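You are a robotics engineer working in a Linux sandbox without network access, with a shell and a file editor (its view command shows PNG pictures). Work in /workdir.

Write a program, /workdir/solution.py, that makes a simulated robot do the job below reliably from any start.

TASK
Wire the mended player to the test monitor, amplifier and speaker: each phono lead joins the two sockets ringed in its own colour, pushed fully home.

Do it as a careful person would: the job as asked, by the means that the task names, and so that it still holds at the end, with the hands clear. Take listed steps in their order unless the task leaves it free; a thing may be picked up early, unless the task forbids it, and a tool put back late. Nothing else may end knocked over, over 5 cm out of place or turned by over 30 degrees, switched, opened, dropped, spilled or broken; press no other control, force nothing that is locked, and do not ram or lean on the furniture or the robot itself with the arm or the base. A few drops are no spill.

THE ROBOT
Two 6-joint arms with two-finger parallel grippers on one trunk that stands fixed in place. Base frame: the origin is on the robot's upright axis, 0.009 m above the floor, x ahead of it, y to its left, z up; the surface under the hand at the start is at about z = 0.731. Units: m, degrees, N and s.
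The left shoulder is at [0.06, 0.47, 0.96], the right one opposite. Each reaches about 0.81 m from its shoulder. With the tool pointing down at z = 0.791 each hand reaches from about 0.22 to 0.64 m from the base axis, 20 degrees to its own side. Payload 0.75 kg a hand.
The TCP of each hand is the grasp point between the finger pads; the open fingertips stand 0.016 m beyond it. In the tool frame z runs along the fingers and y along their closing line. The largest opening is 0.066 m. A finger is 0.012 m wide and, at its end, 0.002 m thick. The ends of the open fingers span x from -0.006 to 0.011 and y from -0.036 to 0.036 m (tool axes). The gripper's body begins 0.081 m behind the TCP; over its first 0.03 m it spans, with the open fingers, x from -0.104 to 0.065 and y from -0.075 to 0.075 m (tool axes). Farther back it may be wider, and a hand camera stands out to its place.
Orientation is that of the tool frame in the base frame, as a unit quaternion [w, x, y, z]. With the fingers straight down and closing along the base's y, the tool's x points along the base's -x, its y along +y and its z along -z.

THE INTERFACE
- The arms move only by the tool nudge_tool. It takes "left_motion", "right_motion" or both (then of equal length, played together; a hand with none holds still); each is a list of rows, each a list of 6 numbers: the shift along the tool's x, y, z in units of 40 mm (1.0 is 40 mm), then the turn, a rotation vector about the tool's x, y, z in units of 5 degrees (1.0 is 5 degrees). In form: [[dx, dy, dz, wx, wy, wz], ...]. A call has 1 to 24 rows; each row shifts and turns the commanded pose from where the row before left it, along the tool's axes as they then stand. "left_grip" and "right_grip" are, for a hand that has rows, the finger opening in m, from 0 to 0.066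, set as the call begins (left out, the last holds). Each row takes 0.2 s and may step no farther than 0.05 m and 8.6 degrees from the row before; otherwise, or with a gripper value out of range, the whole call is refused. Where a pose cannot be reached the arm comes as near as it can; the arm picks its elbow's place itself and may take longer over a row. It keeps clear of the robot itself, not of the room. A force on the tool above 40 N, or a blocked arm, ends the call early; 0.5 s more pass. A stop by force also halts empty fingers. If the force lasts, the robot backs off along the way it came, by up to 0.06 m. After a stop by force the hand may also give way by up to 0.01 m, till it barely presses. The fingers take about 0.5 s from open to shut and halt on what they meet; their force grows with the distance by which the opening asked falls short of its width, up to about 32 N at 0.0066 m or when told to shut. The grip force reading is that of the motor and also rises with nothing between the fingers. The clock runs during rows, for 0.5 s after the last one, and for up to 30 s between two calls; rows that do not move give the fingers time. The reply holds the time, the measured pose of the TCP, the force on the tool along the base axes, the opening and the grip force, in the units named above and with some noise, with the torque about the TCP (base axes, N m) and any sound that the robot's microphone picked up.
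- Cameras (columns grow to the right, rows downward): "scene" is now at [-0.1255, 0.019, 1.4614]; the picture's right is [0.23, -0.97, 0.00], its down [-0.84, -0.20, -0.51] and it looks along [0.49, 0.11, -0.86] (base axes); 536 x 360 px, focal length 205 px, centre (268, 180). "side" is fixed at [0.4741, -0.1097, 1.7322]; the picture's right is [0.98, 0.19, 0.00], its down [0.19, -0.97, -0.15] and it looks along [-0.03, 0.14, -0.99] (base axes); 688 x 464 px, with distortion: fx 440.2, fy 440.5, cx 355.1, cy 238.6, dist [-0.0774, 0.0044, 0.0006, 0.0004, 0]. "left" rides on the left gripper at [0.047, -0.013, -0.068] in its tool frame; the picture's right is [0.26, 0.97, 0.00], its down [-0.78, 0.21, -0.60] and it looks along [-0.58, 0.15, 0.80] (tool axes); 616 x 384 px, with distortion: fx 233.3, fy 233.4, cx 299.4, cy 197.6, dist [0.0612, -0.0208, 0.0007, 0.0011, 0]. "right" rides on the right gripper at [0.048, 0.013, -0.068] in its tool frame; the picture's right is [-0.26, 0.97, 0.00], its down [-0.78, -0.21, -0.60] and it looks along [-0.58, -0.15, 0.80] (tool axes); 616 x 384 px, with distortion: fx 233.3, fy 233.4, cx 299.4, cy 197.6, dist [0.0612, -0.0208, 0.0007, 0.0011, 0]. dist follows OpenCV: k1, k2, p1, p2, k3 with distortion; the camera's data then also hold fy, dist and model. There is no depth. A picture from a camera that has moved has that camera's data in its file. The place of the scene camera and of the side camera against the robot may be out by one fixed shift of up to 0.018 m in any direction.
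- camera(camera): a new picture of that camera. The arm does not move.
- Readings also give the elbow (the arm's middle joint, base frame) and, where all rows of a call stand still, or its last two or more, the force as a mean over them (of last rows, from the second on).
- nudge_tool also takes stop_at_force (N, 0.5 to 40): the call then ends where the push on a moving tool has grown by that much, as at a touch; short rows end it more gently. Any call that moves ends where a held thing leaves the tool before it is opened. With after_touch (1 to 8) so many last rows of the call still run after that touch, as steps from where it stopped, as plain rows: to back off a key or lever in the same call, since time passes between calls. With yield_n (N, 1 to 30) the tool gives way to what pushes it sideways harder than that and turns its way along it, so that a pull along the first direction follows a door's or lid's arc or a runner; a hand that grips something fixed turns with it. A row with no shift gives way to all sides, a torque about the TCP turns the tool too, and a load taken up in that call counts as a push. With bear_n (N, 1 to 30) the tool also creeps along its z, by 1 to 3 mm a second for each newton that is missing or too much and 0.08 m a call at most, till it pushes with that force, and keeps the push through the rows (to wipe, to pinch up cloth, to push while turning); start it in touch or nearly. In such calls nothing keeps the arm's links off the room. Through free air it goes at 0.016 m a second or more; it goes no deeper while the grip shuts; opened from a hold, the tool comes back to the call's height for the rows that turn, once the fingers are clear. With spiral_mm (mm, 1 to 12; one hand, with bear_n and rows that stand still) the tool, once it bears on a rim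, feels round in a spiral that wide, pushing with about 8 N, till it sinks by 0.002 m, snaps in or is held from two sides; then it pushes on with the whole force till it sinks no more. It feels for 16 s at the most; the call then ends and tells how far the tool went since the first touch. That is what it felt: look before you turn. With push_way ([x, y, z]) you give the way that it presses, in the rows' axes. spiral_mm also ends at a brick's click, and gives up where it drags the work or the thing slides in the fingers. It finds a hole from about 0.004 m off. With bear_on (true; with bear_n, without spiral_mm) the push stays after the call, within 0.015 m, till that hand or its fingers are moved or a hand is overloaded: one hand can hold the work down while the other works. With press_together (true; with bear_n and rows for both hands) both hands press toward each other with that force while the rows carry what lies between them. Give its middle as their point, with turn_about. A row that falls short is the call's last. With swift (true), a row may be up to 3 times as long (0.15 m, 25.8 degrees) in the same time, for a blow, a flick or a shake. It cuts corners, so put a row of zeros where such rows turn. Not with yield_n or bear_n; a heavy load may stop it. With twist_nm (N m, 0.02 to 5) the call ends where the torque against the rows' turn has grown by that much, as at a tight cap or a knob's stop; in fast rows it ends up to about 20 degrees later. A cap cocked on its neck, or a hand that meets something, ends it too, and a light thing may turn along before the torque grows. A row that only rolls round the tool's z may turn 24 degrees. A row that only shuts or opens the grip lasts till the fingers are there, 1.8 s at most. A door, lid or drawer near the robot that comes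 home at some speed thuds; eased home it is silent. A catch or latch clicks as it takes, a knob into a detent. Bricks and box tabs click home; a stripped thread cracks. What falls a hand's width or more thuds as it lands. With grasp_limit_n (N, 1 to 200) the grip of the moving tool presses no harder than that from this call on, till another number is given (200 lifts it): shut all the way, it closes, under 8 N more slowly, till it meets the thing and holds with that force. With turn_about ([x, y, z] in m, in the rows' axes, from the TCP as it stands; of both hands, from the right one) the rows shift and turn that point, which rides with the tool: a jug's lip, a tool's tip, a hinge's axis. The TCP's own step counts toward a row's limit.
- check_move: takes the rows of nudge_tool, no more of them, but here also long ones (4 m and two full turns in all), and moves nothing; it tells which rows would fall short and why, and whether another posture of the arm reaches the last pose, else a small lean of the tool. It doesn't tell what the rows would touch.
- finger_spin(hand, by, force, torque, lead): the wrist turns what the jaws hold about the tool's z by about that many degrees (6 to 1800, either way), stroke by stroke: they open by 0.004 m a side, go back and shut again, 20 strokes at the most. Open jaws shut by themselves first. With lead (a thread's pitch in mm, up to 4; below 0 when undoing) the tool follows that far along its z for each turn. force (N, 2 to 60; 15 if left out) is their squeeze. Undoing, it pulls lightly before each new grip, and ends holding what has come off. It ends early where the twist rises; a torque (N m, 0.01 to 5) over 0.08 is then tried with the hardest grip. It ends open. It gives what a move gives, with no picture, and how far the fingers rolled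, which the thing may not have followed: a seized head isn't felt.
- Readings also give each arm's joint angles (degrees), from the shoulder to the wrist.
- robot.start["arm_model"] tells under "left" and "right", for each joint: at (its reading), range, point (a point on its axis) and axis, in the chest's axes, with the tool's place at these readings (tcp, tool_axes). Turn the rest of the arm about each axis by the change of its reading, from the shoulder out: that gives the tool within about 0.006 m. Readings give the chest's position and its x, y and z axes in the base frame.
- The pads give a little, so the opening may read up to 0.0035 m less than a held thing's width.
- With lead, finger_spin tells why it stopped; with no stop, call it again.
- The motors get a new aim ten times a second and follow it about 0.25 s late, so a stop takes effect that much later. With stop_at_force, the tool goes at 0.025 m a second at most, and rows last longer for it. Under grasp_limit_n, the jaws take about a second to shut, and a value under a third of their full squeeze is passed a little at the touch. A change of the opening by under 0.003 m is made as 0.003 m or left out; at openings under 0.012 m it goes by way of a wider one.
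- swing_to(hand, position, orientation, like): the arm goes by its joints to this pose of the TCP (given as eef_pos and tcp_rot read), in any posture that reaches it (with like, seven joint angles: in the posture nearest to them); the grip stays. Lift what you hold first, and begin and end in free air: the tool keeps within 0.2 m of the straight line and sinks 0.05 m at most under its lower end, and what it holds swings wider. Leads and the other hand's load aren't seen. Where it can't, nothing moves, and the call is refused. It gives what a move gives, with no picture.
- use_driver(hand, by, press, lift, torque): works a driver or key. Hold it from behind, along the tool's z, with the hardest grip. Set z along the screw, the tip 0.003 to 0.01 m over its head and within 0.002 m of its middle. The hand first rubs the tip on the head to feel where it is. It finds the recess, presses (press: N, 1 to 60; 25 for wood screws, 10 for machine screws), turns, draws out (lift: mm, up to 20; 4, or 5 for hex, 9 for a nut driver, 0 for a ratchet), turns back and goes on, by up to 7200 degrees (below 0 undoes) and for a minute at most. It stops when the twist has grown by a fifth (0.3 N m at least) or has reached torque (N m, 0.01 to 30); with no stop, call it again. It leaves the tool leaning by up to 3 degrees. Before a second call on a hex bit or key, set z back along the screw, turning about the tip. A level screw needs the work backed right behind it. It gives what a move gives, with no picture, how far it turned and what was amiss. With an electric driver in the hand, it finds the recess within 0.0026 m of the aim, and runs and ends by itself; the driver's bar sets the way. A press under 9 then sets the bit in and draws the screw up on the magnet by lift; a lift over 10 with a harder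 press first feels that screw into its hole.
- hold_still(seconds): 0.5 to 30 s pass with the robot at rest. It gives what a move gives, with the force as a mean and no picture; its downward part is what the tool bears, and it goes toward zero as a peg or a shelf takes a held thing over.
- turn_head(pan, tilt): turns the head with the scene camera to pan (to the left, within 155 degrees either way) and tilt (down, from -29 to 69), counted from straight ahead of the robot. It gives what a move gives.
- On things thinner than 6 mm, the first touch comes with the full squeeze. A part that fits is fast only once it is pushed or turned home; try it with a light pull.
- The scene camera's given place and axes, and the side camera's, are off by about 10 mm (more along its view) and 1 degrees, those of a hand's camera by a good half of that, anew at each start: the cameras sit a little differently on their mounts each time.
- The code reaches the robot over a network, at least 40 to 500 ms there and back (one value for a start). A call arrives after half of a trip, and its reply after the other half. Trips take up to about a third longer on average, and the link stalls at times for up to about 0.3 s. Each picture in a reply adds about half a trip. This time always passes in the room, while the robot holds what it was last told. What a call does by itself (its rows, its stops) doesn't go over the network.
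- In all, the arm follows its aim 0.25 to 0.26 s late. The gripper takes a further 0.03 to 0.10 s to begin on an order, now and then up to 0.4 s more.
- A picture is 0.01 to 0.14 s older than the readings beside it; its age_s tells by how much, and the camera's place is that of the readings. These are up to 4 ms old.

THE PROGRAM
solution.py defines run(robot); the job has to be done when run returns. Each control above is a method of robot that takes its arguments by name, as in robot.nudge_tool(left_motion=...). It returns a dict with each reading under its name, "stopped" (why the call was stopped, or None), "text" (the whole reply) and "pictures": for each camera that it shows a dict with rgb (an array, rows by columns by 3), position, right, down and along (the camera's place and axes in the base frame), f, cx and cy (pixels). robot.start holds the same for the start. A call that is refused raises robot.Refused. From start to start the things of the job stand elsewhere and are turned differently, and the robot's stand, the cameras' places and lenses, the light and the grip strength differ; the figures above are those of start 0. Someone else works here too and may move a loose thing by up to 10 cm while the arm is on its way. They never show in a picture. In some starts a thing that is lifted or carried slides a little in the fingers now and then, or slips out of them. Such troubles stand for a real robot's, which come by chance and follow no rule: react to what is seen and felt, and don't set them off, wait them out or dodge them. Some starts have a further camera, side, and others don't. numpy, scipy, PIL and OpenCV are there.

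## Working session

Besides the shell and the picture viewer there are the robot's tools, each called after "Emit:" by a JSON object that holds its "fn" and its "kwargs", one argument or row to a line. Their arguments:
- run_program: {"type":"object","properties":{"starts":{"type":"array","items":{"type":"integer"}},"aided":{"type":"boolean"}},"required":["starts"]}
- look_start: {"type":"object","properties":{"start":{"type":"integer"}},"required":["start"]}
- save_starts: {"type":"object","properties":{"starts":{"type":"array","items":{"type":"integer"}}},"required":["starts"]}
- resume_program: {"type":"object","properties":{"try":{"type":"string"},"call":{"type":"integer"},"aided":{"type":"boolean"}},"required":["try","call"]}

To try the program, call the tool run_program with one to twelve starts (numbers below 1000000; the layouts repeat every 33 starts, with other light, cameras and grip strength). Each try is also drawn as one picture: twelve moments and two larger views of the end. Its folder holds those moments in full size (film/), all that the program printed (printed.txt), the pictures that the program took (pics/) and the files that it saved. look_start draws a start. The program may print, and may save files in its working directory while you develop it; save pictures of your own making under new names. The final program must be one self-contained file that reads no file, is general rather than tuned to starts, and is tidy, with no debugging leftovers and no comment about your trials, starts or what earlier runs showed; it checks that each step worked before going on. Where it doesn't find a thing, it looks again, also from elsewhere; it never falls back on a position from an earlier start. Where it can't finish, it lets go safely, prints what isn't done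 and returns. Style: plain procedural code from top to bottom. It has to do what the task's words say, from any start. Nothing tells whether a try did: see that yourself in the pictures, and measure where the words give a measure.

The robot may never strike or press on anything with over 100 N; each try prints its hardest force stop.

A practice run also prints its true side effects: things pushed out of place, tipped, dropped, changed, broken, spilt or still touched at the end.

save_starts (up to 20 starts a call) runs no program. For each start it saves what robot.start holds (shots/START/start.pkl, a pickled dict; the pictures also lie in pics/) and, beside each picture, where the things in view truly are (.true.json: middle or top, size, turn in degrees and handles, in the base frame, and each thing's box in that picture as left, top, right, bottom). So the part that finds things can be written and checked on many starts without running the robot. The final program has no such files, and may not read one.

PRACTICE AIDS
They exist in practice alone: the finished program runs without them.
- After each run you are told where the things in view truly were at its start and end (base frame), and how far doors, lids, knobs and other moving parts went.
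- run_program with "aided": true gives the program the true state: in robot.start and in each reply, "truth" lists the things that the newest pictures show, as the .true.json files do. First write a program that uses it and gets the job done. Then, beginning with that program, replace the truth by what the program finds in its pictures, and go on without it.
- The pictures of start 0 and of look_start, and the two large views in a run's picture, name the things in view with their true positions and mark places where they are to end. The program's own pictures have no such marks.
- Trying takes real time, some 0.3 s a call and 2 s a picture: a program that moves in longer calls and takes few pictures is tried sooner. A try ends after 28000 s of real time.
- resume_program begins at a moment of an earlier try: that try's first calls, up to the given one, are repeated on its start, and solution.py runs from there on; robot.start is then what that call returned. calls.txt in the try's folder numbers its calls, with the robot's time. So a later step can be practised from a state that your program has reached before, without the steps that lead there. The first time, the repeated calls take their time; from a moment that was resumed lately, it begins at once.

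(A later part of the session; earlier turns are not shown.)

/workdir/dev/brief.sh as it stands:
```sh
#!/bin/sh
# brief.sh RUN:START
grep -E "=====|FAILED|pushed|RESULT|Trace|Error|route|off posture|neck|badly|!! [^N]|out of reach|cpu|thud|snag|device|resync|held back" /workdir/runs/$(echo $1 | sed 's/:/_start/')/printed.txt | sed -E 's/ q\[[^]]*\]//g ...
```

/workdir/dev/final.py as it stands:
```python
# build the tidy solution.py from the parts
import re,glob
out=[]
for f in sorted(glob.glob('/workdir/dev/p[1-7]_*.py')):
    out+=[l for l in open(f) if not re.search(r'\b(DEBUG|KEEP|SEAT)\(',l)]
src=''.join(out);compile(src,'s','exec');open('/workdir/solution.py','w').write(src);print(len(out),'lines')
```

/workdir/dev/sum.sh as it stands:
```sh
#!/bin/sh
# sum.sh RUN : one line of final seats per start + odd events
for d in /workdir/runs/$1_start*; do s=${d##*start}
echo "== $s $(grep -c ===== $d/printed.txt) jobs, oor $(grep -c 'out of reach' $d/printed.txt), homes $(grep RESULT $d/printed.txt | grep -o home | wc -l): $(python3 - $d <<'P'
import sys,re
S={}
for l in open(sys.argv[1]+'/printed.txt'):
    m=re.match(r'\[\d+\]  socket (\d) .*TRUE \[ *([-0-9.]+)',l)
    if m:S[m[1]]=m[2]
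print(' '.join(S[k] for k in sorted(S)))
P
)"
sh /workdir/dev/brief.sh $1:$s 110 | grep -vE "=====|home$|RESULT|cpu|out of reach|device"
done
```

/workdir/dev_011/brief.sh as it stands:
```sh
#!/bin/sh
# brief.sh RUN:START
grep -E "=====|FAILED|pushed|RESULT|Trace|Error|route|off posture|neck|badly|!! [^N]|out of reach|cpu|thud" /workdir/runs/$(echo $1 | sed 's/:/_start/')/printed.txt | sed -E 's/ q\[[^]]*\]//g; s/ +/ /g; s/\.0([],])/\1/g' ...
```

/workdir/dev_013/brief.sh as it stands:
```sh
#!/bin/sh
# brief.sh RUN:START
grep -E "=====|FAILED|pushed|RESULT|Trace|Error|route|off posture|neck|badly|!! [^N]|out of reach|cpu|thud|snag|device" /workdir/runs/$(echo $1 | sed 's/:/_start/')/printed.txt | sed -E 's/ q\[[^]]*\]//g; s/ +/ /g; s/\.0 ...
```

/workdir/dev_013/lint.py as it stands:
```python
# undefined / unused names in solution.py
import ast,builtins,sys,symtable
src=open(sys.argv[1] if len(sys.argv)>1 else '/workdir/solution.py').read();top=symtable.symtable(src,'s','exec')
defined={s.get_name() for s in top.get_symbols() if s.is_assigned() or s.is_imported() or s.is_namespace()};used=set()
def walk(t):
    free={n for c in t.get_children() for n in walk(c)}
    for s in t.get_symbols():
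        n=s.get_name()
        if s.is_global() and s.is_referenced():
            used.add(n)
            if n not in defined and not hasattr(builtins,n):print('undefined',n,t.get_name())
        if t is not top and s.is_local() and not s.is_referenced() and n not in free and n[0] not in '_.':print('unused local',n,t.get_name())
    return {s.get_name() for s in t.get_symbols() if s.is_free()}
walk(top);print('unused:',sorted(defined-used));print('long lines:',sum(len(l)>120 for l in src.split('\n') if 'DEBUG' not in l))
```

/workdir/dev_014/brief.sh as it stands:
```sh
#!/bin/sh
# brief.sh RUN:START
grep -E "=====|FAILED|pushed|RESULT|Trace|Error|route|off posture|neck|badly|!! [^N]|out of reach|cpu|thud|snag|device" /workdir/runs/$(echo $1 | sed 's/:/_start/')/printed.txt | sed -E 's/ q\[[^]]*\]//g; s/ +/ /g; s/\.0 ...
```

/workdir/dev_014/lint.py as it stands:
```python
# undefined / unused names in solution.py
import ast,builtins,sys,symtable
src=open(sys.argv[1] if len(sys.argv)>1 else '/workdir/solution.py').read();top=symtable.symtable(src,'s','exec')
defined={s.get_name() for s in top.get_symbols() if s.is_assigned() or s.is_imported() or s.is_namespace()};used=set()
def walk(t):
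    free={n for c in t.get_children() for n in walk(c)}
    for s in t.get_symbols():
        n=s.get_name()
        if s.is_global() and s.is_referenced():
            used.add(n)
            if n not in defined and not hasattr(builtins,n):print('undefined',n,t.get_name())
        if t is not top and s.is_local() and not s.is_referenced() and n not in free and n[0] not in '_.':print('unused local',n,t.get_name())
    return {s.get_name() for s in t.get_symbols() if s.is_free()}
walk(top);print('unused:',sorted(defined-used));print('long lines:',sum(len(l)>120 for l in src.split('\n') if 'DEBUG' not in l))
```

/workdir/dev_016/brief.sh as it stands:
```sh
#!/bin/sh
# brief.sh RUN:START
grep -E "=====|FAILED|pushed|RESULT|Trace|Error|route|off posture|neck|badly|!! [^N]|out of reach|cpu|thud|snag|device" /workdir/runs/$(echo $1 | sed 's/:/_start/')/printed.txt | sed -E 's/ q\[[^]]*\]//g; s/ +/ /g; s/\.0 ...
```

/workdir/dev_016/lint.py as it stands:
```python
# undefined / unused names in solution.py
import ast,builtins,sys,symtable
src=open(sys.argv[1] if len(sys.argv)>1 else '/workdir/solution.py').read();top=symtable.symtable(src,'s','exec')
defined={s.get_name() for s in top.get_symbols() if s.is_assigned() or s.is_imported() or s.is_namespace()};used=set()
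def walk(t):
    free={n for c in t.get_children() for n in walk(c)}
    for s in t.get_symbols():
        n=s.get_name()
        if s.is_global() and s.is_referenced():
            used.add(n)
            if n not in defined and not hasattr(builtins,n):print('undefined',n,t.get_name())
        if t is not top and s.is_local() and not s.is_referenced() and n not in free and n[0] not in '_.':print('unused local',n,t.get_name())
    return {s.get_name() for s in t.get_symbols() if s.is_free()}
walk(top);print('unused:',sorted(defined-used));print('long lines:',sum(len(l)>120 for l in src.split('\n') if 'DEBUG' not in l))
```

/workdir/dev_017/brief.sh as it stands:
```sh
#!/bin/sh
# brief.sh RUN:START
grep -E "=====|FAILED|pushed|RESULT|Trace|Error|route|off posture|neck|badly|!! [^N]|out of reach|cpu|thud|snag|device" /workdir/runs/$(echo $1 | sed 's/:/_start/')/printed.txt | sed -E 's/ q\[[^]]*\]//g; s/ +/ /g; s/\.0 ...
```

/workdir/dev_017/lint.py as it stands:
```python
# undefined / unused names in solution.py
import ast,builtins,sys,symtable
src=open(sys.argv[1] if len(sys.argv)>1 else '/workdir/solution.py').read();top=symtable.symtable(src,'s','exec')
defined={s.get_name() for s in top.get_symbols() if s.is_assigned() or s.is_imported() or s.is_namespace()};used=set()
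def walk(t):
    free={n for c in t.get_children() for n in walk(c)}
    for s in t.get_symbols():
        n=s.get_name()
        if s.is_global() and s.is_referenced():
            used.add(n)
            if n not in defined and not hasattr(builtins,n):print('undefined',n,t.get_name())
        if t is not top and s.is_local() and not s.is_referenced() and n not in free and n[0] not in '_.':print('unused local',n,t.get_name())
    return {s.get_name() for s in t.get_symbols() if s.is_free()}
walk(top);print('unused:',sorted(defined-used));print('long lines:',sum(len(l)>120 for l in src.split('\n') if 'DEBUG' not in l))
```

Emit:
{"fn": "run_program", "kwargs": {
  "starts": [68,70,72,73,74,77,79,87,89,90,92,97],
  "aided": true
}}

```text
start 68: the program ran to its end; ended at 1543 s after 877 calls; force stops 0; side effects: none; picture: runs/020_start68/film.png
truly, at the start (base frame, m): yellow phono lead middle [0.286, 0.278, 0.736]; yellow phono plug middle [0.301, 0.14, 0.739], turned 14.0 degrees; yellow phono plug middle [0.344, 0.151, 0.739], turned 11.0 degrees; white phono lead middle [0.462, 0.261, 0.736]; white phono plug middle [0.407, 0.133, 0.739], turned 166.0 degrees; white phono plug middle [0.45, 0.122, 0.739], turned 166.0 degrees; red phono lead middle [0.345, -0.108, 0.736]; red phono plug middle [0.321, 0.031, 0.739], turned -22.0 degrees; red phono plug middle [0.362, 0.015, 0.739], turned 161.0 degrees; blue phono lead middle [0.321, -0.293, 0.736]; blue phono plug middle [0.253, -0.172, 0.739], turned -159.0 degrees; blue phono plug middle [0.294, -0.156, 0.739], turned -159.0 degrees; test amplifier middle [0.575, -0.188, 0.777], turned -92.0 degrees; mended player middle [0.584, 0.067, 0.768], turned -92.0 degrees; test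 monitor middle [0.588, 0.297, 0.83], turned -92.0 degrees; test speaker middle [0.567, -0.377, 0.835], turned -92.0 degrees
truly, at the end (base frame, m): yellow phono lead middle [0.397, 0.133, 0.757]; yellow phono plug middle [0.484, 0.146, 0.769], turned 84.0 degrees; yellow phono plug middle [0.486, 0.265, 0.769], turned 64.0 degrees; white phono lead middle [0.414, -0.013, 0.763]; white phono plug middle [0.474, -0.114, 0.77], turned -90.0 degrees; white phono plug middle [0.48, 0.057, 0.769], turned 91.0 degrees; red phono lead middle [0.392, -0.121, 0.752]; red phono plug middle [0.472, -0.173, 0.769], turned 89.0 degrees; red phono plug middle [0.478, -0.004, 0.769], turned -95.0 degrees; blue phono lead middle [0.35, -0.326, 0.748]; blue phono plug middle [0.469, -0.254, 0.769], turned -98.0 degrees; blue phono plug middle [0.463, -0.363, 0.769], turned -99.0 degrees; test speaker middle [0.567, -0.377, 0.835], turned -92.0 degrees; test monitor middle [0.588, 0.297, 0.83], turned -92.0 degrees; test amplifier middle [0.577, -0.187, 0.777], turned -92.0 degrees; blue cloth middle [0.542, 0.688, 0.754], its own corners [[0.67, 0.635, 0.734], [0.627, 0.712, 0.734], [0.48, 0.754, 0.734], [0.408, 0.613, 0.755]], 28% lying open

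start 70: the program ran to its end; ended at 2097 s after 992 calls; force stops 0; side effects: none; picture: runs/020_start70/film.png
truly, at the start (base frame, m): yellow phono lead middle [0.341, 0.305, 0.742]; yellow phono plug middle [0.316, 0.168, 0.746], turned -2.0 degrees; yellow phono plug middle [0.36, 0.167, 0.746], turned -5.0 degrees; white phono lead middle [0.525, 0.222, 0.742]; white phono plug middle [0.429, 0.121, 0.746], turned 146.0 degrees; white phono plug middle [0.465, 0.096, 0.746], turned -35.0 degrees; red phono lead middle [0.466, -0.149, 0.742]; red phono plug middle [0.418, -0.018, 0.746], turned 11.0 degrees; red phono plug middle [0.461, -0.01, 0.746], turned 10.0 degrees; blue phono lead middle [0.346, -0.285, 0.742]; blue phono plug middle [0.277, -0.164, 0.746], turned -158.0 degrees; blue phono plug middle [0.318, -0.148, 0.746], turned -158.0 degrees; test amplifier middle [0.591, -0.192, 0.784], turned -92.0 degrees; test monitor middle [0.604, 0.293, 0.837], turned -92.0 degrees; test speaker middle [0.568, -0.386, 0.841], turned -90.0 degrees; mended player middle [0.6, 0.063, 0.775], turned -92.0 degrees
truly, at the end (base frame, m): yellow phono lead middle [0.415, 0.255, 0.755]; yellow phono plug middle [0.493, 0.244, 0.776], turned 91.0 degrees; yellow phono plug middle [0.499, 0.14, 0.776], turned 21.0 degrees; white phono lead middle [0.447, -0.001, 0.776]; white phono plug middle [0.49, -0.117, 0.776], turned 90.0 degrees; white phono plug middle [0.496, 0.05, 0.776], turned 88.0 degrees; red phono lead middle [0.393, -0.131, 0.762]; red phono plug middle [0.494, -0.01, 0.776], turned -90.0 degrees; red phono plug middle [0.487, -0.177, 0.776], turned -92.0 degrees; blue phono lead middle [0.37, -0.348, 0.755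]; blue phono plug middle [0.465, -0.375, 0.776], turned 153.0 degrees; blue phono plug middle [0.484, -0.257, 0.775], turned 112.0 degrees; test speaker middle [0.568, -0.386, 0.841], turned -91.0 degrees; test monitor middle [0.593, 0.281, 0.836], turned -89.0 degrees; test amplifier middle [0.592, -0.191, 0.783], turned -92.0 degrees

start 72: the program ran to its end; ended at 1260 s after 780 calls; force stops 0; side effects: none; picture: runs/020_start72/film.png
truly, at the start (base frame, m): yellow phono lead middle [0.3, 0.209, 0.738]; yellow phono plug middle [0.288, 0.07, 0.742], turned 3.0 degrees; yellow phono plug middle [0.332, 0.073, 0.742], turned 0.0 degrees; white phono lead middle [0.464, -0.006, 0.738]; white phono plug middle [0.371, -0.11, 0.742], turned 150.0 degrees; white phono plug middle [0.409, -0.133, 0.742], turned 148.0 degrees; red phono lead middle [0.357, -0.373, 0.738]; red phono plug middle [0.359, -0.234, 0.742], turned -12.0 degrees; red phono plug middle [0.402, -0.241, 0.742], turned 174.0 degrees; blue phono lead middle [0.214, -0.222, 0.738]; blue phono plug middle [0.21, -0.083, 0.742], turned 173.0 degrees; blue phono plug middle [0.254, -0.088, 0.742], turned 173.0 degrees; test speaker middle [0.556, -0.478, 0.837], turned -95.0 degrees; test amplifier middle [0.573, -0.289, 0.779], turned -95.0 degrees; test monitor middle [0.591, 0.209, 0.832], turned -91.0 degrees; mended player middle [0.594, -0.034, 0.77], turned -95.0 degrees
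truly, at the end (base frame, m): yellow phono lead middle [0.406, 0.166, 0.751]; yellow phono plug middle [0.489, 0.175, 0.771], turned 87.0 degrees; yellow phono plug middle [0.497, 0.049, 0.771], turned -91.0 degrees; white phono lead middle [0.401, -0.071, 0.75]; white phono plug middle [0.49, -0.042, 0.772], turned 86.0 degrees; white phono plug middle [0.475, -0.21, 0.772], turned 84.0 degrees; red phono lead middle [0.348, -0.184, 0.75]; red phono plug middle [0.485, -0.101, 0.772], turned 88.0 degrees; red phono plug middle [0.47, -0.27, 0.772], turned 157.0 degrees; blue phono lead middle [0.325, -0.396, 0.752]; blue phono plug middle [0.463, -0.35, 0.771], turned -100.0 degrees; blue phono plug middle [0.456, -0.459, 0.771], turned -97.0 degrees; test speaker middle [0.558, -0.478, 0.837], turned -95.0 degrees; test amplifier middle [0.574, -0.288, 0.779], turned -95.0 degrees; test monitor middle [0.591, 0.209, 0.832], turned -91.0 degrees; blue cloth middle [0.58, 0.588, 0.757], its own corners [[0.705, 0.529, 0.736], [0.666, 0.608, 0.736], [0.521, 0.656, 0.736], [0.443, 0.518, 0.758]], 28% lying open

start 73: the program ran to its end; ended at 1653 s after 876 calls; force stops 0; side effects: none; picture: runs/020_start73/film.png
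truly, at the start (base frame, m): yellow phono lead middle [0.437, 0.257, 0.737]; yellow phono plug middle [0.329, 0.169, 0.741], turned -42.0 degrees; yellow phono plug middle [0.362, 0.14, 0.741], turned -46.0 degrees; white phono lead middle [0.542, 0.159, 0.737]; white phono plug middle [0.437, 0.067, 0.741], turned 142.0 degrees; white phono plug middle [0.471, 0.039, 0.741], turned 147.0 degrees; red phono lead middle [0.357, -0.266, 0.738]; red phono plug middle [0.36, -0.128, 0.741], turned 171.0 degrees; red phono plug middle [0.404, -0.134, 0.74], turned 170.0 degrees; blue phono lead middle [0.331, -0.379, 0.737]; blue phono plug middle [0.326, -0.239, 0.741], turned 173.0 degrees; blue phono plug middle [0.37, -0.245, 0.741], turned 176.0 degrees; test amplifier middle [0.587, -0.273, 0.778], turned -94.0 degrees; test speaker middle [0.562, -0.469, 0.836], turned -97.0 degrees; test monitor middle [0.62, 0.211, 0.831], turned -94.0 degrees; mended player middle [0.606, -0.019, 0.769], turned -94.0 degrees
truly, at the end (base frame, m): yellow phono lead middle [0.462, 0.17, 0.759]; yellow phono plug middle [0.509, 0.181, 0.771], turned 86.0 degrees; yellow phono plug middle [0.509, 0.065, 0.77], turned 86.0 degrees; white phono lead middle [0.462, -0.065, 0.773]; white phono plug middle [0.502, -0.024, 0.77], turned -90.0 degrees; white phono plug middle [0.489, -0.196, 0.771], turned -94.0 degrees; red phono lead middle [0.418, -0.237, 0.753]; red phono plug middle [0.485, -0.256, 0.77], turned 92.0 degrees; red phono plug middle [0.496, -0.085, 0.77], turned -103.0 degrees; blue phono lead middle [0.376, -0.352, 0.751]; blue phono plug middle [0.479, -0.336, 0.77], turned -111.0 degrees; blue phono plug middle [0.466, -0.447, 0.77], turned 85.0 degrees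; test speaker middle [0.567, -0.47, 0.836], turned -97.0 degrees; test amplifier middle [0.589, -0.273, 0.778], turned -94.0 degrees; test monitor middle [0.613, 0.209, 0.831], turned -94.0 degrees; blue cloth middle [0.589, 0.604, 0.755], its own corners [[0.714, 0.545, 0.735], [0.675, 0.624, 0.735], [0.53, 0.671, 0.735], [0.452, 0.533, 0.756]], 28% lying open

start 74: the program ran to its end; ended at 1503 s after 962 calls; force stops 1, the hardest at 40 N; side effects: none; picture: runs/020_start74/film.png
truly, at the start (base frame, m): yellow phono lead middle [0.438, 0.152, 0.749]; yellow phono plug middle [0.34, 0.053, 0.753], turned -37.0 degrees; yellow phono plug middle [0.376, 0.028, 0.753], turned -44.0 degrees; white phono lead middle [0.512, 0.156, 0.751]; white phono plug middle [0.447, 0.048, 0.753], turned 161.0 degrees; white phono plug middle [0.488, 0.033, 0.753], turned -20.0 degrees; red phono lead middle [0.386, -0.149, 0.75]; red phono plug middle [0.432, -0.018, 0.753], turned 152.0 degrees; red phono plug middle [0.471, -0.039, 0.753], turned -29.0 degrees; blue phono lead middle [0.373, -0.281, 0.75]; blue phono plug middle [0.338, -0.144, 0.753], turned -133.0 degrees; blue phono plug middle [0.393, -0.143, 0.753], turned 11.0 degrees; test amplifier middle [0.655, -0.175, 0.79], turned -91.0 degrees; test monitor middle [0.635, 0.317, 0.843], turned -87.0 degrees; test speaker middle [0.649, -0.37, 0.848], turned -93.0 degrees; mended player middle [0.659, 0.08, 0.781], turned -91.0 degrees
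truly, at the end (base frame, m): yellow phono lead middle [0.469, 0.193, 0.762]; yellow phono plug middle [0.537, 0.275, 0.783], turned 94.0 degrees; yellow phono plug middle [0.557, 0.156, 0.783], turned -100.0 degrees; white phono lead middle [0.485, 0.056, 0.769]; white phono plug middle [0.552, -0.103, 0.782], turned 87.0 degrees; white phono plug middle [0.555, 0.067, 0.783], turned 83.0 degrees; red phono lead middle [0.441, -0.126, 0.763]; red phono plug middle [0.555, 0.006, 0.782], turned -91.0 degrees; red phono plug middle [0.552, -0.164, 0.783], turned -99.0 degrees; blue phono lead middle [0.439, -0.269, 0.76]; blue phono plug middle [0.547, -0.354, 0.783], turned 86.0 degrees; blue phono plug middle [0.55, -0.244, 0.782], turned -142.0 degrees; test monitor middle [0.636, 0.317, 0.843], turned -87.0 degrees; test speaker middle [0.65, -0.37, 0.848], turned -93.0 degrees

start 77: the program ran to its end; ended at 3156 s after 1675 calls; force stops 0; side effects: none; picture: runs/020_start77/film.png
truly, at the start (base frame, m): yellow phono lead middle [0.45, 0.023, 0.745]; yellow phono plug middle [0.385, -0.1, 0.749], turned -20.0 degrees; yellow phono plug middle [0.427, -0.114, 0.749], turned -20.0 degrees; white phono lead middle [0.366, 0.199, 0.745]; white phono plug middle [0.354, 0.06, 0.749], turned -175.0 degrees; white phono plug middle [0.398, 0.063, 0.749], turned 0.0 degrees; red phono lead middle [0.35, -0.346, 0.745]; red phono plug middle [0.375, -0.209, 0.749], turned -22.0 degrees; red phono plug middle [0.416, -0.224, 0.749], turned 167.0 degrees; blue phono lead middle [0.39, -0.268, 0.749]; blue phono plug middle [0.291, -0.173, 0.749], turned -143.0 degrees; blue phono plug middle [0.327, -0.147, 0.749], turned -145.0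 degrees; test amplifier middle [0.57, -0.256, 0.786], turned -85.0 degrees; test speaker middle [0.583, -0.445, 0.844], turned -85.0 degrees; test monitor middle [0.526, 0.227, 0.839], turned -85.0 degrees; mended player middle [0.549, -0.002, 0.777], turned -85.0 degrees
truly, at the end (base frame, m): yellow phono lead middle [0.376, 0.066, 0.773]; yellow phono plug middle [0.44, 0.063, 0.778], turned -86.0 degrees; yellow phono plug middle [0.43, 0.183, 0.778], turned -85.0 degrees; white phono lead middle [0.369, -0.069, 0.764]; white phono plug middle [0.448, -0.027, 0.778], turned -80.0 degrees; white phono plug middle [0.461, -0.194, 0.778], turned 90.0 degrees; red phono lead middle [0.359, -0.114, 0.76]; red phono plug middle [0.452, -0.086, 0.778], turned 99.0 degrees; red phono plug middle [0.466, -0.254, 0.778], turned 98.0 degrees; blue phono lead middle [0.409, -0.409, 0.761]; blue phono plug middle [0.481, -0.443, 0.779], turned 90.0 degrees; blue phono plug middle [0.472, -0.334, 0.778], turned 96.0 degrees; test speaker middle [0.585, -0.445, 0.844], turned -86.0 degrees; test monitor middle [0.528, 0.226, 0.839], turned -85.0 degrees; blue cloth middle [0.435, 0.61, 0.763], its own corners [[0.568, 0.572, 0.743], [0.517, 0.644, 0.743], [0.366, 0.668, 0.743], [0.311, 0.519, 0.764]], 28% lying open; test amplifier middle [0.572, -0.256, 0.786], turned -85.0 degrees

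start 79: the program ran to its end; ended at 1460 s after 901 calls; force stops 0; side effects: none; picture: runs/020_start79/film.png
truly, at the start (base frame, m): yellow phono lead middle [0.332, 0.154, 0.739]; yellow phono plug middle [0.322, 0.015, 0.742], turned 4.0 degrees; yellow phono plug middle [0.366, 0.019, 0.742], turned 1.0 degrees; white phono lead middle [0.438, 0.24, 0.739]; white phono plug middle [0.44, 0.101, 0.742], turned -169.0 degrees; white phono plug middle [0.483, 0.108, 0.742], turned 6.0 degrees; red phono lead middle [0.504, -0.282, 0.739]; red phono plug middle [0.43, -0.166, 0.742], turned 27.0 degrees; red phono plug middle [0.471, -0.146, 0.742], turned 23.0 degrees; blue phono lead middle [0.431, -0.293, 0.74]; blue phono plug middle [0.326, -0.199, 0.742], turned -141.0 degrees; blue phono plug middle [0.362, -0.174, 0.742], turned -143.0 degrees; test monitor middle [0.583, 0.291, 0.833], turned -86.0 degrees; mended player middle [0.604, 0.062, 0.771], turned -86.0 degrees; test amplifier middle [0.623, -0.192, 0.78], turned -86.0 degrees
truly, at the end (base frame, m): yellow phono lead middle [0.383, 0.138, 0.754]; yellow phono plug middle [0.486, 0.248, 0.772], turned 25.0 degrees; yellow phono plug middle [0.496, 0.129, 0.772], turned -76.0 degrees; white phono lead middle [0.416, -0.007, 0.759]; white phono plug middle [0.502, 0.039, 0.772], turned -74.0 degrees; white phono plug middle [0.514, -0.13, 0.773], turned 95.0 degrees; red phono lead middle [0.455, -0.15, 0.759]; red phono plug middle [0.519, -0.191, 0.772], turned 97.0 degrees; red phono plug middle [0.507, -0.02, 0.772], turned 102.0 degrees; blue phono lead middle [0.452, -0.357, 0.753]; blue phono plug middle [0.525, -0.269, 0.772], turned -78.0 degrees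; blue phono plug middle [0.517, -0.425, 0.773], turned 102.0 degrees; test monitor middle [0.584, 0.291, 0.833], turned -86.0 degrees; test speaker middle [0.618, -0.4, 0.838], turned -70.0 degrees; blue cloth middle [0.495, 0.675, 0.757], its own corners [[0.628, 0.636, 0.737], [0.577, 0.708, 0.737], [0.426, 0.733, 0.737], [0.37, 0.585, 0.758]], 28% lying open

start 87: the program ran to its end; ended at 2337 s after 1282 calls; force stops 0; side effects: none; picture: runs/020_start87/film.png
truly, at the start (base frame, m): yellow phono lead middle [0.213, 0.086, 0.746]; yellow phono plug middle [0.254, -0.047, 0.75], turned 25.0 degrees; yellow phono plug middle [0.293, -0.028, 0.75], turned 22.0 degrees; white phono lead middle [0.386, 0.167, 0.746]; white phono plug middle [0.364, 0.039, 0.75], turned 164.0 degrees; white phono plug middle [0.406, 0.026, 0.75], turned -19.0 degrees; red phono lead middle [0.414, -0.234, 0.746]; red phono plug middle [0.337, -0.118, 0.75], turned 24.0 degrees; red phono plug middle [0.377, -0.1, 0.75], turned -152.0 degrees; blue phono lead middle [0.223, -0.31, 0.746]; blue phono plug middle [0.254, -0.174, 0.75], turned 159.0 degrees; blue phono plug middle [0.294, -0.19, 0.75], turned 159.0 degrees; test amplifier middle [0.525, -0.221, 0.788], turned -94.0 degrees; test speaker middle [0.487, -0.43, 0.845], turned -107.0 degrees; mended player middle [0.541, 0.034, 0.778], turned -94.0 degrees; test monitor middle [0.532, 0.267, 0.84], turned -92.0 degrees
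truly, at the end (base frame, m): yellow phono lead middle [0.391, 0.085, 0.779]; yellow phono plug middle [0.442, 0.12, 0.78], turned 56.0 degrees; yellow phono plug middle [0.429, 0.235, 0.78], turned -88.0 degrees; white phono lead middle [0.355, -0.069, 0.782]; white phono plug middle [0.435, 0.031, 0.779], turned -86.0 degrees; white phono plug middle [0.425, -0.143, 0.78], turned 68.0 degrees; red phono lead middle [0.393, -0.058, 0.772]; red phono plug middle [0.421, -0.204, 0.78], turned -96.0 degrees; red phono plug middle [0.43, -0.028, 0.78], turned 82.0 degrees; blue phono lead middle [0.288, -0.342, 0.758]; blue phono plug middle [0.402, -0.395, 0.78], turned -62.0 degrees; blue phono plug middle [0.415, -0.284, 0.779], turned -152.0 degrees; test speaker middle [0.499, -0.435, 0.845], turned -107.0 degrees; test monitor middle [0.532, 0.267, 0.84], turned -92.0 degrees; test amplifier middle [0.525, -0.222, 0.787], turned -94.0 degrees; blue cloth middle [0.516, 0.656, 0.765], its own corners [[0.642, 0.599, 0.744], [0.602, 0.677, 0.744], [0.456, 0.723, 0.744], [0.38, 0.584, 0.766]], 28% lying open

start 89: the program ran to its end; ended at 1565 s after 910 calls; force stops 0; side effects: none; picture: runs/020_start89/film.png
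truly, at the start (base frame, m): yellow phono lead middle [0.396, 0.147, 0.753]; yellow phono plug middle [0.401, 0.022, 0.755], turned -12.0 degrees; yellow phono plug middle [0.444, 0.013, 0.755], turned -12.0 degrees; white phono lead middle [0.381, 0.279, 0.751]; white phono plug middle [0.422, 0.146, 0.755], turned -152.0 degrees; white phono plug middle [0.461, 0.165, 0.755], turned 22.0 degrees; red phono lead middle [0.477, -0.213, 0.751]; red phono plug middle [0.477, -0.074, 0.755], turned -12.0 degrees; red phono plug middle [0.52, -0.081, 0.755], turned 172.0 degrees; blue phono lead middle [0.456, -0.307, 0.752]; blue phono plug middle [0.438, -0.169, 0.755], turned 178.0 degrees; blue phono plug middle [0.483, -0.17, 0.755], turned -2.0 degrees
truly, at the end (base frame, m): yellow phono lead middle [0.394, 0.199, 0.763]; yellow phono plug middle [0.522, 0.189, 0.784], turned -73.0 degrees; yellow phono plug middle [0.501, 0.302, 0.785], turned 106.0 degrees; white phono lead middle [0.42, 0.004, 0.772]; white phono plug middle [0.547, -0.07, 0.786], turned -72.0 degrees; white phono plug middle [0.531, 0.099, 0.784], turned -91.0 degrees; red phono lead middle [0.43, -0.062, 0.765]; red phono plug middle [0.553, -0.13, 0.785], turned 146.0 degrees; red phono plug middle [0.537, 0.039, 0.784], turned 99.0 degrees; blue phono lead middle [0.463, -0.317, 0.765]; blue phono plug middle [0.57, -0.319, 0.785], turned 98.0 degrees; blue phono plug middle [0.561, -0.211, 0.785], turned 101.0 degrees; test monitor middle [0.581, 0.373, 0.845], turned -68.0 degrees; test speaker middle [0.674, -0.32, 0.85], turned -85.0 degrees

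start 90: the program ran to its end; ended at 1251 s after 770 calls; force stops 0; side effects: none; picture: runs/020_start90/film.png
truly, at the start (base frame, m): yellow phono lead middle [0.401, 0.057, 0.736]; yellow phono plug middle [0.374, -0.08, 0.739], turned -4.0 degrees; yellow phono plug middle [0.418, -0.081, 0.739], turned -6.0 degrees; white phono lead middle [0.45, 0.216, 0.736]; white phono plug middle [0.401, 0.083, 0.739], turned 147.0 degrees; white phono plug middle [0.463, 0.077, 0.739], turned 176.0 degrees; red phono lead middle [0.293, -0.187, 0.739]; red phono plug middle [0.294, -0.051, 0.739], turned -11.0 degrees; red phono plug middle [0.338, -0.058, 0.739], turned -101.0 degrees; blue phono lead middle [0.358, -0.274, 0.736]; blue phono plug middle [0.272, -0.164, 0.739], turned -152.0 degrees; blue phono plug middle [0.311, -0.143, 0.739], turned -149.0 degrees; test monitor middle [0.566, 0.265, 0.83], turned -85.0 degrees; mended player middle [0.591, 0.028, 0.767], turned -89.0 degrees; test amplifier middle [0.596, -0.227, 0.776], turned -89.0 degrees; test speaker middle [0.597, -0.417, 0.834], turned -89.0 degrees
truly, at the end (base frame, m): yellow phono lead middle [0.377, 0.15, 0.76]; yellow phono plug middle [0.487, 0.1, 0.769], turned 95.0 degrees; yellow phono plug middle [0.468, 0.221, 0.769], turned -89.0 degrees; white phono lead middle [0.397, -0.017, 0.753]; white phono plug middle [0.491, -0.159, 0.769], turned 89.0 degrees; white phono plug middle [0.489, 0.01, 0.769], turned -89.0 degrees; red phono lead middle [0.42, -0.199, 0.748]; red phono plug middle [0.49, -0.05, 0.769], turned 97.0 degrees; red phono plug middle [0.492, -0.218, 0.769], turned -91.0 degrees; blue phono lead middle [0.404, -0.34,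 0.748]; blue phono plug middle [0.494, -0.408, 0.769], turned 93.0 degrees; blue phono plug middle [0.493, -0.298, 0.769], turned -115.0 degrees; test speaker middle [0.598, -0.417, 0.834], turned -89.0 degrees; test monitor middle [0.566, 0.265, 0.829], turned -85.0 degrees; blue cloth middle [0.517, 0.646, 0.754], its own corners [[0.647, 0.599, 0.734], [0.601, 0.674, 0.734], [0.452, 0.707, 0.734], [0.387, 0.563, 0.755]], 28% lying open; test amplifier middle [0.597, -0.227, 0.776], turned -89.0 degrees

start 92: the program ran to its end; ended at 1395 s after 847 calls; force stops 0; side effects: none; picture: runs/020_start92/film.png
truly, at the start (base frame, m): yellow phono lead middle [0.287, 0.361, 0.746]; yellow phono plug middle [0.307, 0.223, 0.749], turned 16.0 degrees; yellow phono plug middle [0.349, 0.236, 0.749], turned 13.0 degrees; white phono lead middle [0.438, 0.159, 0.746]; white phono plug middle [0.427, 0.02, 0.749], turned -174.0 degrees; white phono plug middle [0.471, 0.023, 0.749], turned 1.0 degrees; red phono lead middle [0.383, -0.16, 0.746]; red phono plug middle [0.313, -0.04, 0.749], turned 19.0 degrees; red phono plug middle [0.354, -0.024, 0.749], turned -155.0 degrees; blue phono lead middle [0.502, -0.343, 0.746]; blue phono plug middle [0.443, -0.217, 0.749], turned -163.0 degrees; blue phono plug middle [0.486, -0.204, 0.749], turned 16.0 degrees; test monitor middle [0.55, 0.355, 0.84], turned -71.0 degrees; mended player middle [0.601, 0.103, 0.778], turned -86.0 degrees; test amplifier middle [0.617, -0.151, 0.787], turned -86.0 degrees; test speaker middle [0.628, -0.341, 0.845], turned -86.0 degrees
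truly, at the end (base frame, m): yellow phono lead middle [0.347, 0.213, 0.757]; yellow phono plug middle [0.492, 0.18, 0.779], turned 87.0 degrees; yellow phono plug middle [0.466, 0.289, 0.779], turned 99.0 degrees; white phono lead middle [0.388, -0.004, 0.76]; white phono plug middle [0.498, 0.09, 0.779], turned -82.0 degrees; white phono plug middle [0.508, -0.088, 0.779], turned 89.0 degrees; red phono lead middle [0.379, -0.074, 0.766]; red phono plug middle [0.502, 0.03, 0.779], turned 94.0 degrees; red phono plug middle [0.512, -0.148, 0.779], turned 96.0 degrees; blue phono lead middle [0.503, -0.277, 0.788]; blue phono plug middle [0.52, -0.322, 0.78], turned 87.0 degrees; blue phono plug middle [0.518, -0.228, 0.779], turned -86.0 degrees; test monitor middle [0.55, 0.355, 0.84], turned -71.0 degrees; test speaker middle [0.624, -0.336, 0.845], turned -92.0 degrees; blue cloth middle [0.496, 0.717, 0.764], its own corners [[0.629, 0.677, 0.744], [0.579, 0.749, 0.744], [0.428, 0.776, 0.744], [0.371, 0.628, 0.765]], 28% lying open

start 97: the program ran to its end; ended at 1365 s after 813 calls; force stops 0; side effects: none; picture: runs/020_start97/film.png
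truly, at the start (base frame, m): yellow phono lead middle [0.276, 0.109, 0.748]; yellow phono plug middle [0.213, -0.015, 0.752], turned -19.0 degrees; yellow phono plug middle [0.254, -0.029, 0.752], turned -22.0 degrees; white phono lead middle [0.368, 0.115, 0.748]; white phono plug middle [0.349, -0.023, 0.752], turned -178.0 degrees; white phono plug middle [0.393, -0.022, 0.752], turned -3.0 degrees; red phono lead middle [0.46, -0.237, 0.748]; red phono plug middle [0.377, -0.126, 0.752], turned 27.0 degrees; red phono plug middle [0.416, -0.105, 0.752], turned 27.0 degrees; blue phono lead middle [0.388, -0.358, 0.748]; blue phono plug middle [0.285, -0.263, 0.752], turned -141.0 degrees; blue phono plug middle [0.32, -0.236, 0.752], turned -141.0 degrees; test monitor middle [0.515, 0.244, 0.842], turned -82.0 degrees; test amplifier middle [0.566, -0.25, 0.789], turned -86.0 degrees; mended player middle [0.546, 0.004, 0.78], turned -86.0 degrees; test speaker middle [0.568, -0.445, 0.847], turned -87.0 degrees
truly, at the end (base frame, m): yellow phono lead middle [0.309, 0.135, 0.759]; yellow phono plug middle [0.419, 0.196, 0.782], turned -80.0 degrees; yellow phono plug middle [0.438, 0.072, 0.781], turned 84.0 degrees; white phono lead middle [0.33, -0.11, 0.769]; white phono plug middle [0.445, -0.019, 0.781], turned -67.0 degrees; white phono plug middle [0.457, -0.186, 0.782], turned 95.0 degrees; red phono lead middle [0.396, -0.236, 0.771]; red phono plug middle [0.449, -0.079, 0.781], turned 96.0 degrees; red phono plug middle [0.461, -0.246, 0.781], turned 95.0 degrees; blue phono lead middle [0.4, -0.415, 0.768]; blue phono plug middle [0.464, -0.44, 0.782], turned -79.0 degrees; blue phono plug middle [0.466, -0.325, 0.781], turned 93.0 degrees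; test speaker middle [0.568, -0.445, 0.847], turned -87.0 degrees; test monitor middle [0.515, 0.244, 0.842], turned -82.0 degrees; blue cloth middle [0.436, 0.617, 0.766], its own corners [[0.569, 0.578, 0.746], [0.518, 0.65, 0.746], [0.367, 0.675, 0.746], [0.311, 0.527, 0.768]], 28% lying open; test amplifier middle [0.566, -0.249, 0.789], turned -86.0 degrees
```

```bash
cd /workdir; rm -rf dev_020; mkdir dev_020; cp dev/*.py dev/*.sh dev_020/; sh dev/sum.sh 020 | grep "^==" ; sh dev/brief.sh 020:77 115 | grep -v "^\[[0-9]*\] route"
```

```text
== 68 11 jobs, oor 0, homes 8: 0.6 0.3 -0.6 -0.4 -0.5 -0.4 -0.6 0.1
== 70 13 jobs, oor 0, homes 8: 0.8 0.3 0.4 0.5 0.5 -0.4 -0.6 1.3
== 72 10 jobs, oor 0, homes 8: 0. -0.9 0. 0.2 -0.4 -0.2 -0.2 1.2
== 73 12 jobs, oor 1, homes 8: -0.4 -0.9 -0.1 -0.7 -0.1 0.1 -0.3 1.4
== 74 11 jobs, oor 0, homes 8: 0.3 -0.3 -0.8 0.3 -1.2 -0.2 -0.8 0.8
== 77 16 jobs, oor 1, homes 8: 0. 0.2 0.3 -0.9 -0.2 -0.4 -1.4 0.9
== 79 11 jobs, oor 0, homes 8: 0.6 -0.1 -0.4 0.5 -1.3 -0.6 -0.1 1.
== 87 17 jobs, oor 0, homes 8: -0.4 -0.9 -0.1 0.1 -0.2 -0. -0.4 0.
== 89 13 jobs, oor 0, homes 8: 0.6 0.4 -0. -0.4 -0.1 -0.4 -0.9 1.
== 90 10 jobs, oor 0, homes 8: -0.1 0.3 0.7 0.7 0.2 0.2 -0.2 0.7
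== 92 10 jobs, oor 0, homes 8: 0.5 0. -0.3 -0.5 -0.3 -0.5 -0.1 0.1
== 97 10 jobs, oor 1, homes 8: -0.3 0. 0.6 0.5 0.7 0.5 -0.1 0.9
[91] ===== left 30/20/10 c1.7 (yellow, [384, -96], -110) -> DRAW
[150] device 1 [-10.9 -15.7 5.8] 5
[202] ===== right 43/0/0 c0.0 (blue, [290, -174], 125) -> right 43/None/0 c0.8 7
[261] pushed 24 5.234 25.412 [-22.1 0. -6.1] home
[293] ===== right 43/0/0 c0.0 (blue, [322, -151], 113) -> right 43/None/0 c0.7 6
[373] pushed 34 23.936 25.557 [-22.6 0.8 -2.3] home
[377] device 2 [-19.6 -3.4 0.3] 1
[417] ===== left 35/0/0 c0.0 (white, [352, 65], -86) -> left 35/None/-24 c1.3 2
[503] pushed 40 8.211 11.206 [-13.2 -3.4 -0.1] home
[561] ===== left 15/20/10 c1.3 (white, [400, 66], -76) -> left 15/0/0 c0.0 (white, [364, 44], 30)
[646] ===== right 43/0/0 c0.0 (white, [362, 45], 20) -> right 43/0/0 c0.0 (white, [367, 5], 30)
[709] ===== right 30/0/0 c0.0 (yellow, [344, -130], 137) -> right 30/0/0 c0.0 (yellow, [342, 63], 30)
[786] ===== right 43/-30/0 c0.7 (red, [412, -226], 71) -> right 43/None/0 c0.8 5
[840] pushed 17 0.031 13.234 [-13.4 -2.5 -1.8] home
[897] ===== right 43/0/0 c0.0 (red, [371, -211], 70) -> right 43/None/0 c0.7 3
[969] pushed 31 5.976 22.517 [-21.6 -3.8 -1.9] home
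[974] !! None ["right hand out of reach, approached as far as the arm can: row 7 (row 7: the arm cant take that pos
[1028] ===== right 35/0/0 c0.0 (white, [373, 6], 18) -> right 35/None/0 c0.6 4
[1094] pushed 23 4.396 18.067 [-22.1 -5.2 1. ] home
[1152] ===== right 43/-15/0 c0.5 (yellow, [350, -47], 57) -> right 43/None/12 c1.0 1
[1227] pushed 46 35.641 12.515 [-10.6 0.2 -7.3] tipped
[1231] FAILED push
[1237] settle held back [ -9.5 -3.6 -10.4] 4.404
[1293] device 1 [11.5 11. -5.7] 1
[1293] ===== left 43/-15/0 c0.2 (yellow, [347, -24], -2) -> left 43/None/0 c0.7 0
[1364] !! stopped in row 3 (left hand): the arm was blocked (hand on something outside); the commanded pose is now 
[1365] pushed 36 6.812 26.451 [-0.4 -1.7 0.7] stuck
[1399] pushed 18 2.002 16.261 [-17.6 -3.6 -4.2] home
[1414] ===== right 35/-15/0 c0.2 (yellow, [314, -200], 173) -> right 35/None/24 c1.3 1
[1504] !! stopped in row 4 (right hand): the arm was blocked; the commanded pose is now the measured one [stopped i
[1505] pushed 42 -0.853 18.147 [-2.1 -4.3 1.4] stuck
[1520] ===== right 27/-15/0 c1.0 (yellow, [409, 23], 66) -> right 27/None/24 c1.6 1
[1525] FAILED pick
[1553] ===== left 0/180/0 c0.4 (yellow, [402, 28], 36) -> left 0/180/0 c0.0 (yellow, [336, 143], 30)
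[1585] device 1 [6.6 3.4 0.5] 1
[1585] ===== left 35/0/0 c0.0 (yellow, [322, 101], 26) -> left 35/None/0 c0.6 1
[1650] pushed 34 1.591 15.809 [-17.8 0.7 -2.9] home
[1675] RESULT {7: home, 6: home, 2: home, 5: home, 3: home, 4: home, 0: home, 1: home}
[1675] cpu 311.358
```

```bash
cd /workdir && python3 dev/final.py && wc -l solution.py && python3 dev/lint.py | grep -v "unused local" | head; grep -n -i -E "debug|truth|pickle|open\(|KEEP|SEAT\b" solution.py | head -20; cat dev/sum.sh
```

```text
1787 lines
1787 solution.py
unused: ['run']
long lines: 0
391:    facing = np.maximum((sights * normal).sum(-1, keepdims=True), 0.02)
392:    depth = (toward * normal).sum(-1, keepdims=True) / facing
394:    slope = (unit(spokes) - normal * (unit(spokes) * sights).sum(-1, keepdims=True) / facing) @ axes[..., :2]
630:    return any(length(np.cross(seat - eye, unit(point - eye))) < 0.013 for seat in seats(colour))
1118:        if centre[0] > 0.25 and all(length(centre - seat) < 0.32 for seat in seats(plug["colour"])):
1350:        if any(length(tcp - seat) > 0.36 for seat in seats(plug["colour"])):
1611:    # Till they have been seen, the arms keep clear of a row of devices that stands as near as it can.
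#!/bin/sh
# sum.sh RUN : one line of final seats per start + odd events
for d in /workdir/runs/$1_start*; do s=${d##*start}
echo "== $s $(grep -c ===== $d/printed.txt) jobs, oor $(grep -c 'out of reach' $d/printed.txt), homes $(grep RESULT $d/printed.txt | grep -o home | wc -l): $(python3 - $d <<'P'
import sys,re
S={}
for l in open(sys.argv[1]+'/printed.txt'):
    m=re.match(r'\[\d+\]  socket (\d) .*TRUE \[ *([-0-9.]+)',l)
    if m:S[m[1]]=m[2]
print(' '.join(S[k] for k in sorted(S)))
P
)"
sh /workdir/dev/brief.sh $1:$s 110 | grep -vE "=====|home$|RESULT|cpu|out of reach|device"
done
```

```bash
cd /workdir && sh dev/brief.sh 020:77 150 | head -120
```

```text
[91] ===== left 30/20/10 c1.7 (yellow, [384, -96], -110) -> DRAW
[150] device 1 [-10.9 -15.7 5.8] 5
[202] ===== right 43/0/0 c0.0 (blue, [290, -174], 125) -> right 43/None/0 c0.8 7
[261] pushed 24 5.234 25.412 [-22.1 0. -6.1] home
[293] ===== right 43/0/0 c0.0 (blue, [322, -151], 113) -> right 43/None/0 c0.7 6
[373] pushed 34 23.936 25.557 [-22.6 0.8 -2.3] home
[377] device 2 [-19.6 -3.4 0.3] 1
[417] ===== left 35/0/0 c0.0 (white, [352, 65], -86) -> left 35/None/-24 c1.3 2
[503] pushed 40 8.211 11.206 [-13.2 -3.4 -0.1] home
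[561] ===== left 15/20/10 c1.3 (white, [400, 66], -76) -> left 15/0/0 c0.0 (white, [364, 44], 30)
[646] ===== right 43/0/0 c0.0 (white, [362, 45], 20) -> right 43/0/0 c0.0 (white, [367, 5], 30)
[709] ===== right 30/0/0 c0.0 (yellow, [344, -130], 137) -> right 30/0/0 c0.0 (yellow, [342, 63], 30)
[786] ===== right 43/-30/0 c0.7 (red, [412, -226], 71) -> right 43/None/0 c0.8 5
[840] pushed 17 0.031 13.234 [-13.4 -2.5 -1.8] home
[897] ===== right 43/0/0 c0.0 (red, [371, -211], 70) -> right 43/None/0 c0.7 3
[969] pushed 31 5.976 22.517 [-21.6 -3.8 -1.9] home
[974] !! None ["right hand out of reach, approached as far as the arm can: row 7 (row 7: the arm cant take that pose from this posture; short by 0.004
[1028] ===== right 35/0/0 c0.0 (white, [373, 6], 18) -> right 35/None/0 c0.6 4
[1094] pushed 23 4.396 18.067 [-22.1 -5.2 1. ] home
[1152] ===== right 43/-15/0 c0.5 (yellow, [350, -47], 57) -> right 43/None/12 c1.0 1
[1227] pushed 46 35.641 12.515 [-10.6 0.2 -7.3] tipped
[1231] FAILED push
[1237] settle held back [ -9.5 -3.6 -10.4] 4.404
[1293] device 1 [11.5 11. -5.7] 1
[1293] ===== left 43/-15/0 c0.2 (yellow, [347, -24], -2) -> left 43/None/0 c0.7 0
[1364] !! stopped in row 3 (left hand): the arm was blocked (hand on something outside); the commanded pose is now the measured one [stopped in row 3 
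[1365] pushed 36 6.812 26.451 [-0.4 -1.7 0.7] stuck
[1399] pushed 18 2.002 16.261 [-17.6 -3.6 -4.2] home
[1414] ===== right 35/-15/0 c0.2 (yellow, [314, -200], 173) -> right 35/None/24 c1.3 1
[1504] !! stopped in row 4 (right hand): the arm was blocked; the commanded pose is now the measured one [stopped in row 4 (right hand): the arm was b
[1505] pushed 42 -0.853 18.147 [-2.1 -4.3 1.4] stuck
[1520] ===== right 27/-15/0 c1.0 (yellow, [409, 23], 66) -> right 27/None/24 c1.6 1
[1525] FAILED pick
[1553] ===== left 0/180/0 c0.4 (yellow, [402, 28], 36) -> left 0/180/0 c0.0 (yellow, [336, 143], 30)
[1585] device 1 [6.6 3.4 0.5] 1
[1585] ===== left 35/0/0 c0.0 (yellow, [322, 101], 26) -> left 35/None/0 c0.6 1
[1650] pushed 34 1.591 15.809 [-17.8 0.7 -2.9] home
[1675] RESULT {7: home, 6: home, 2: home, 5: home, 3: home, 4: home, 0: home, 1: home}
[1675] cpu 311.358
```

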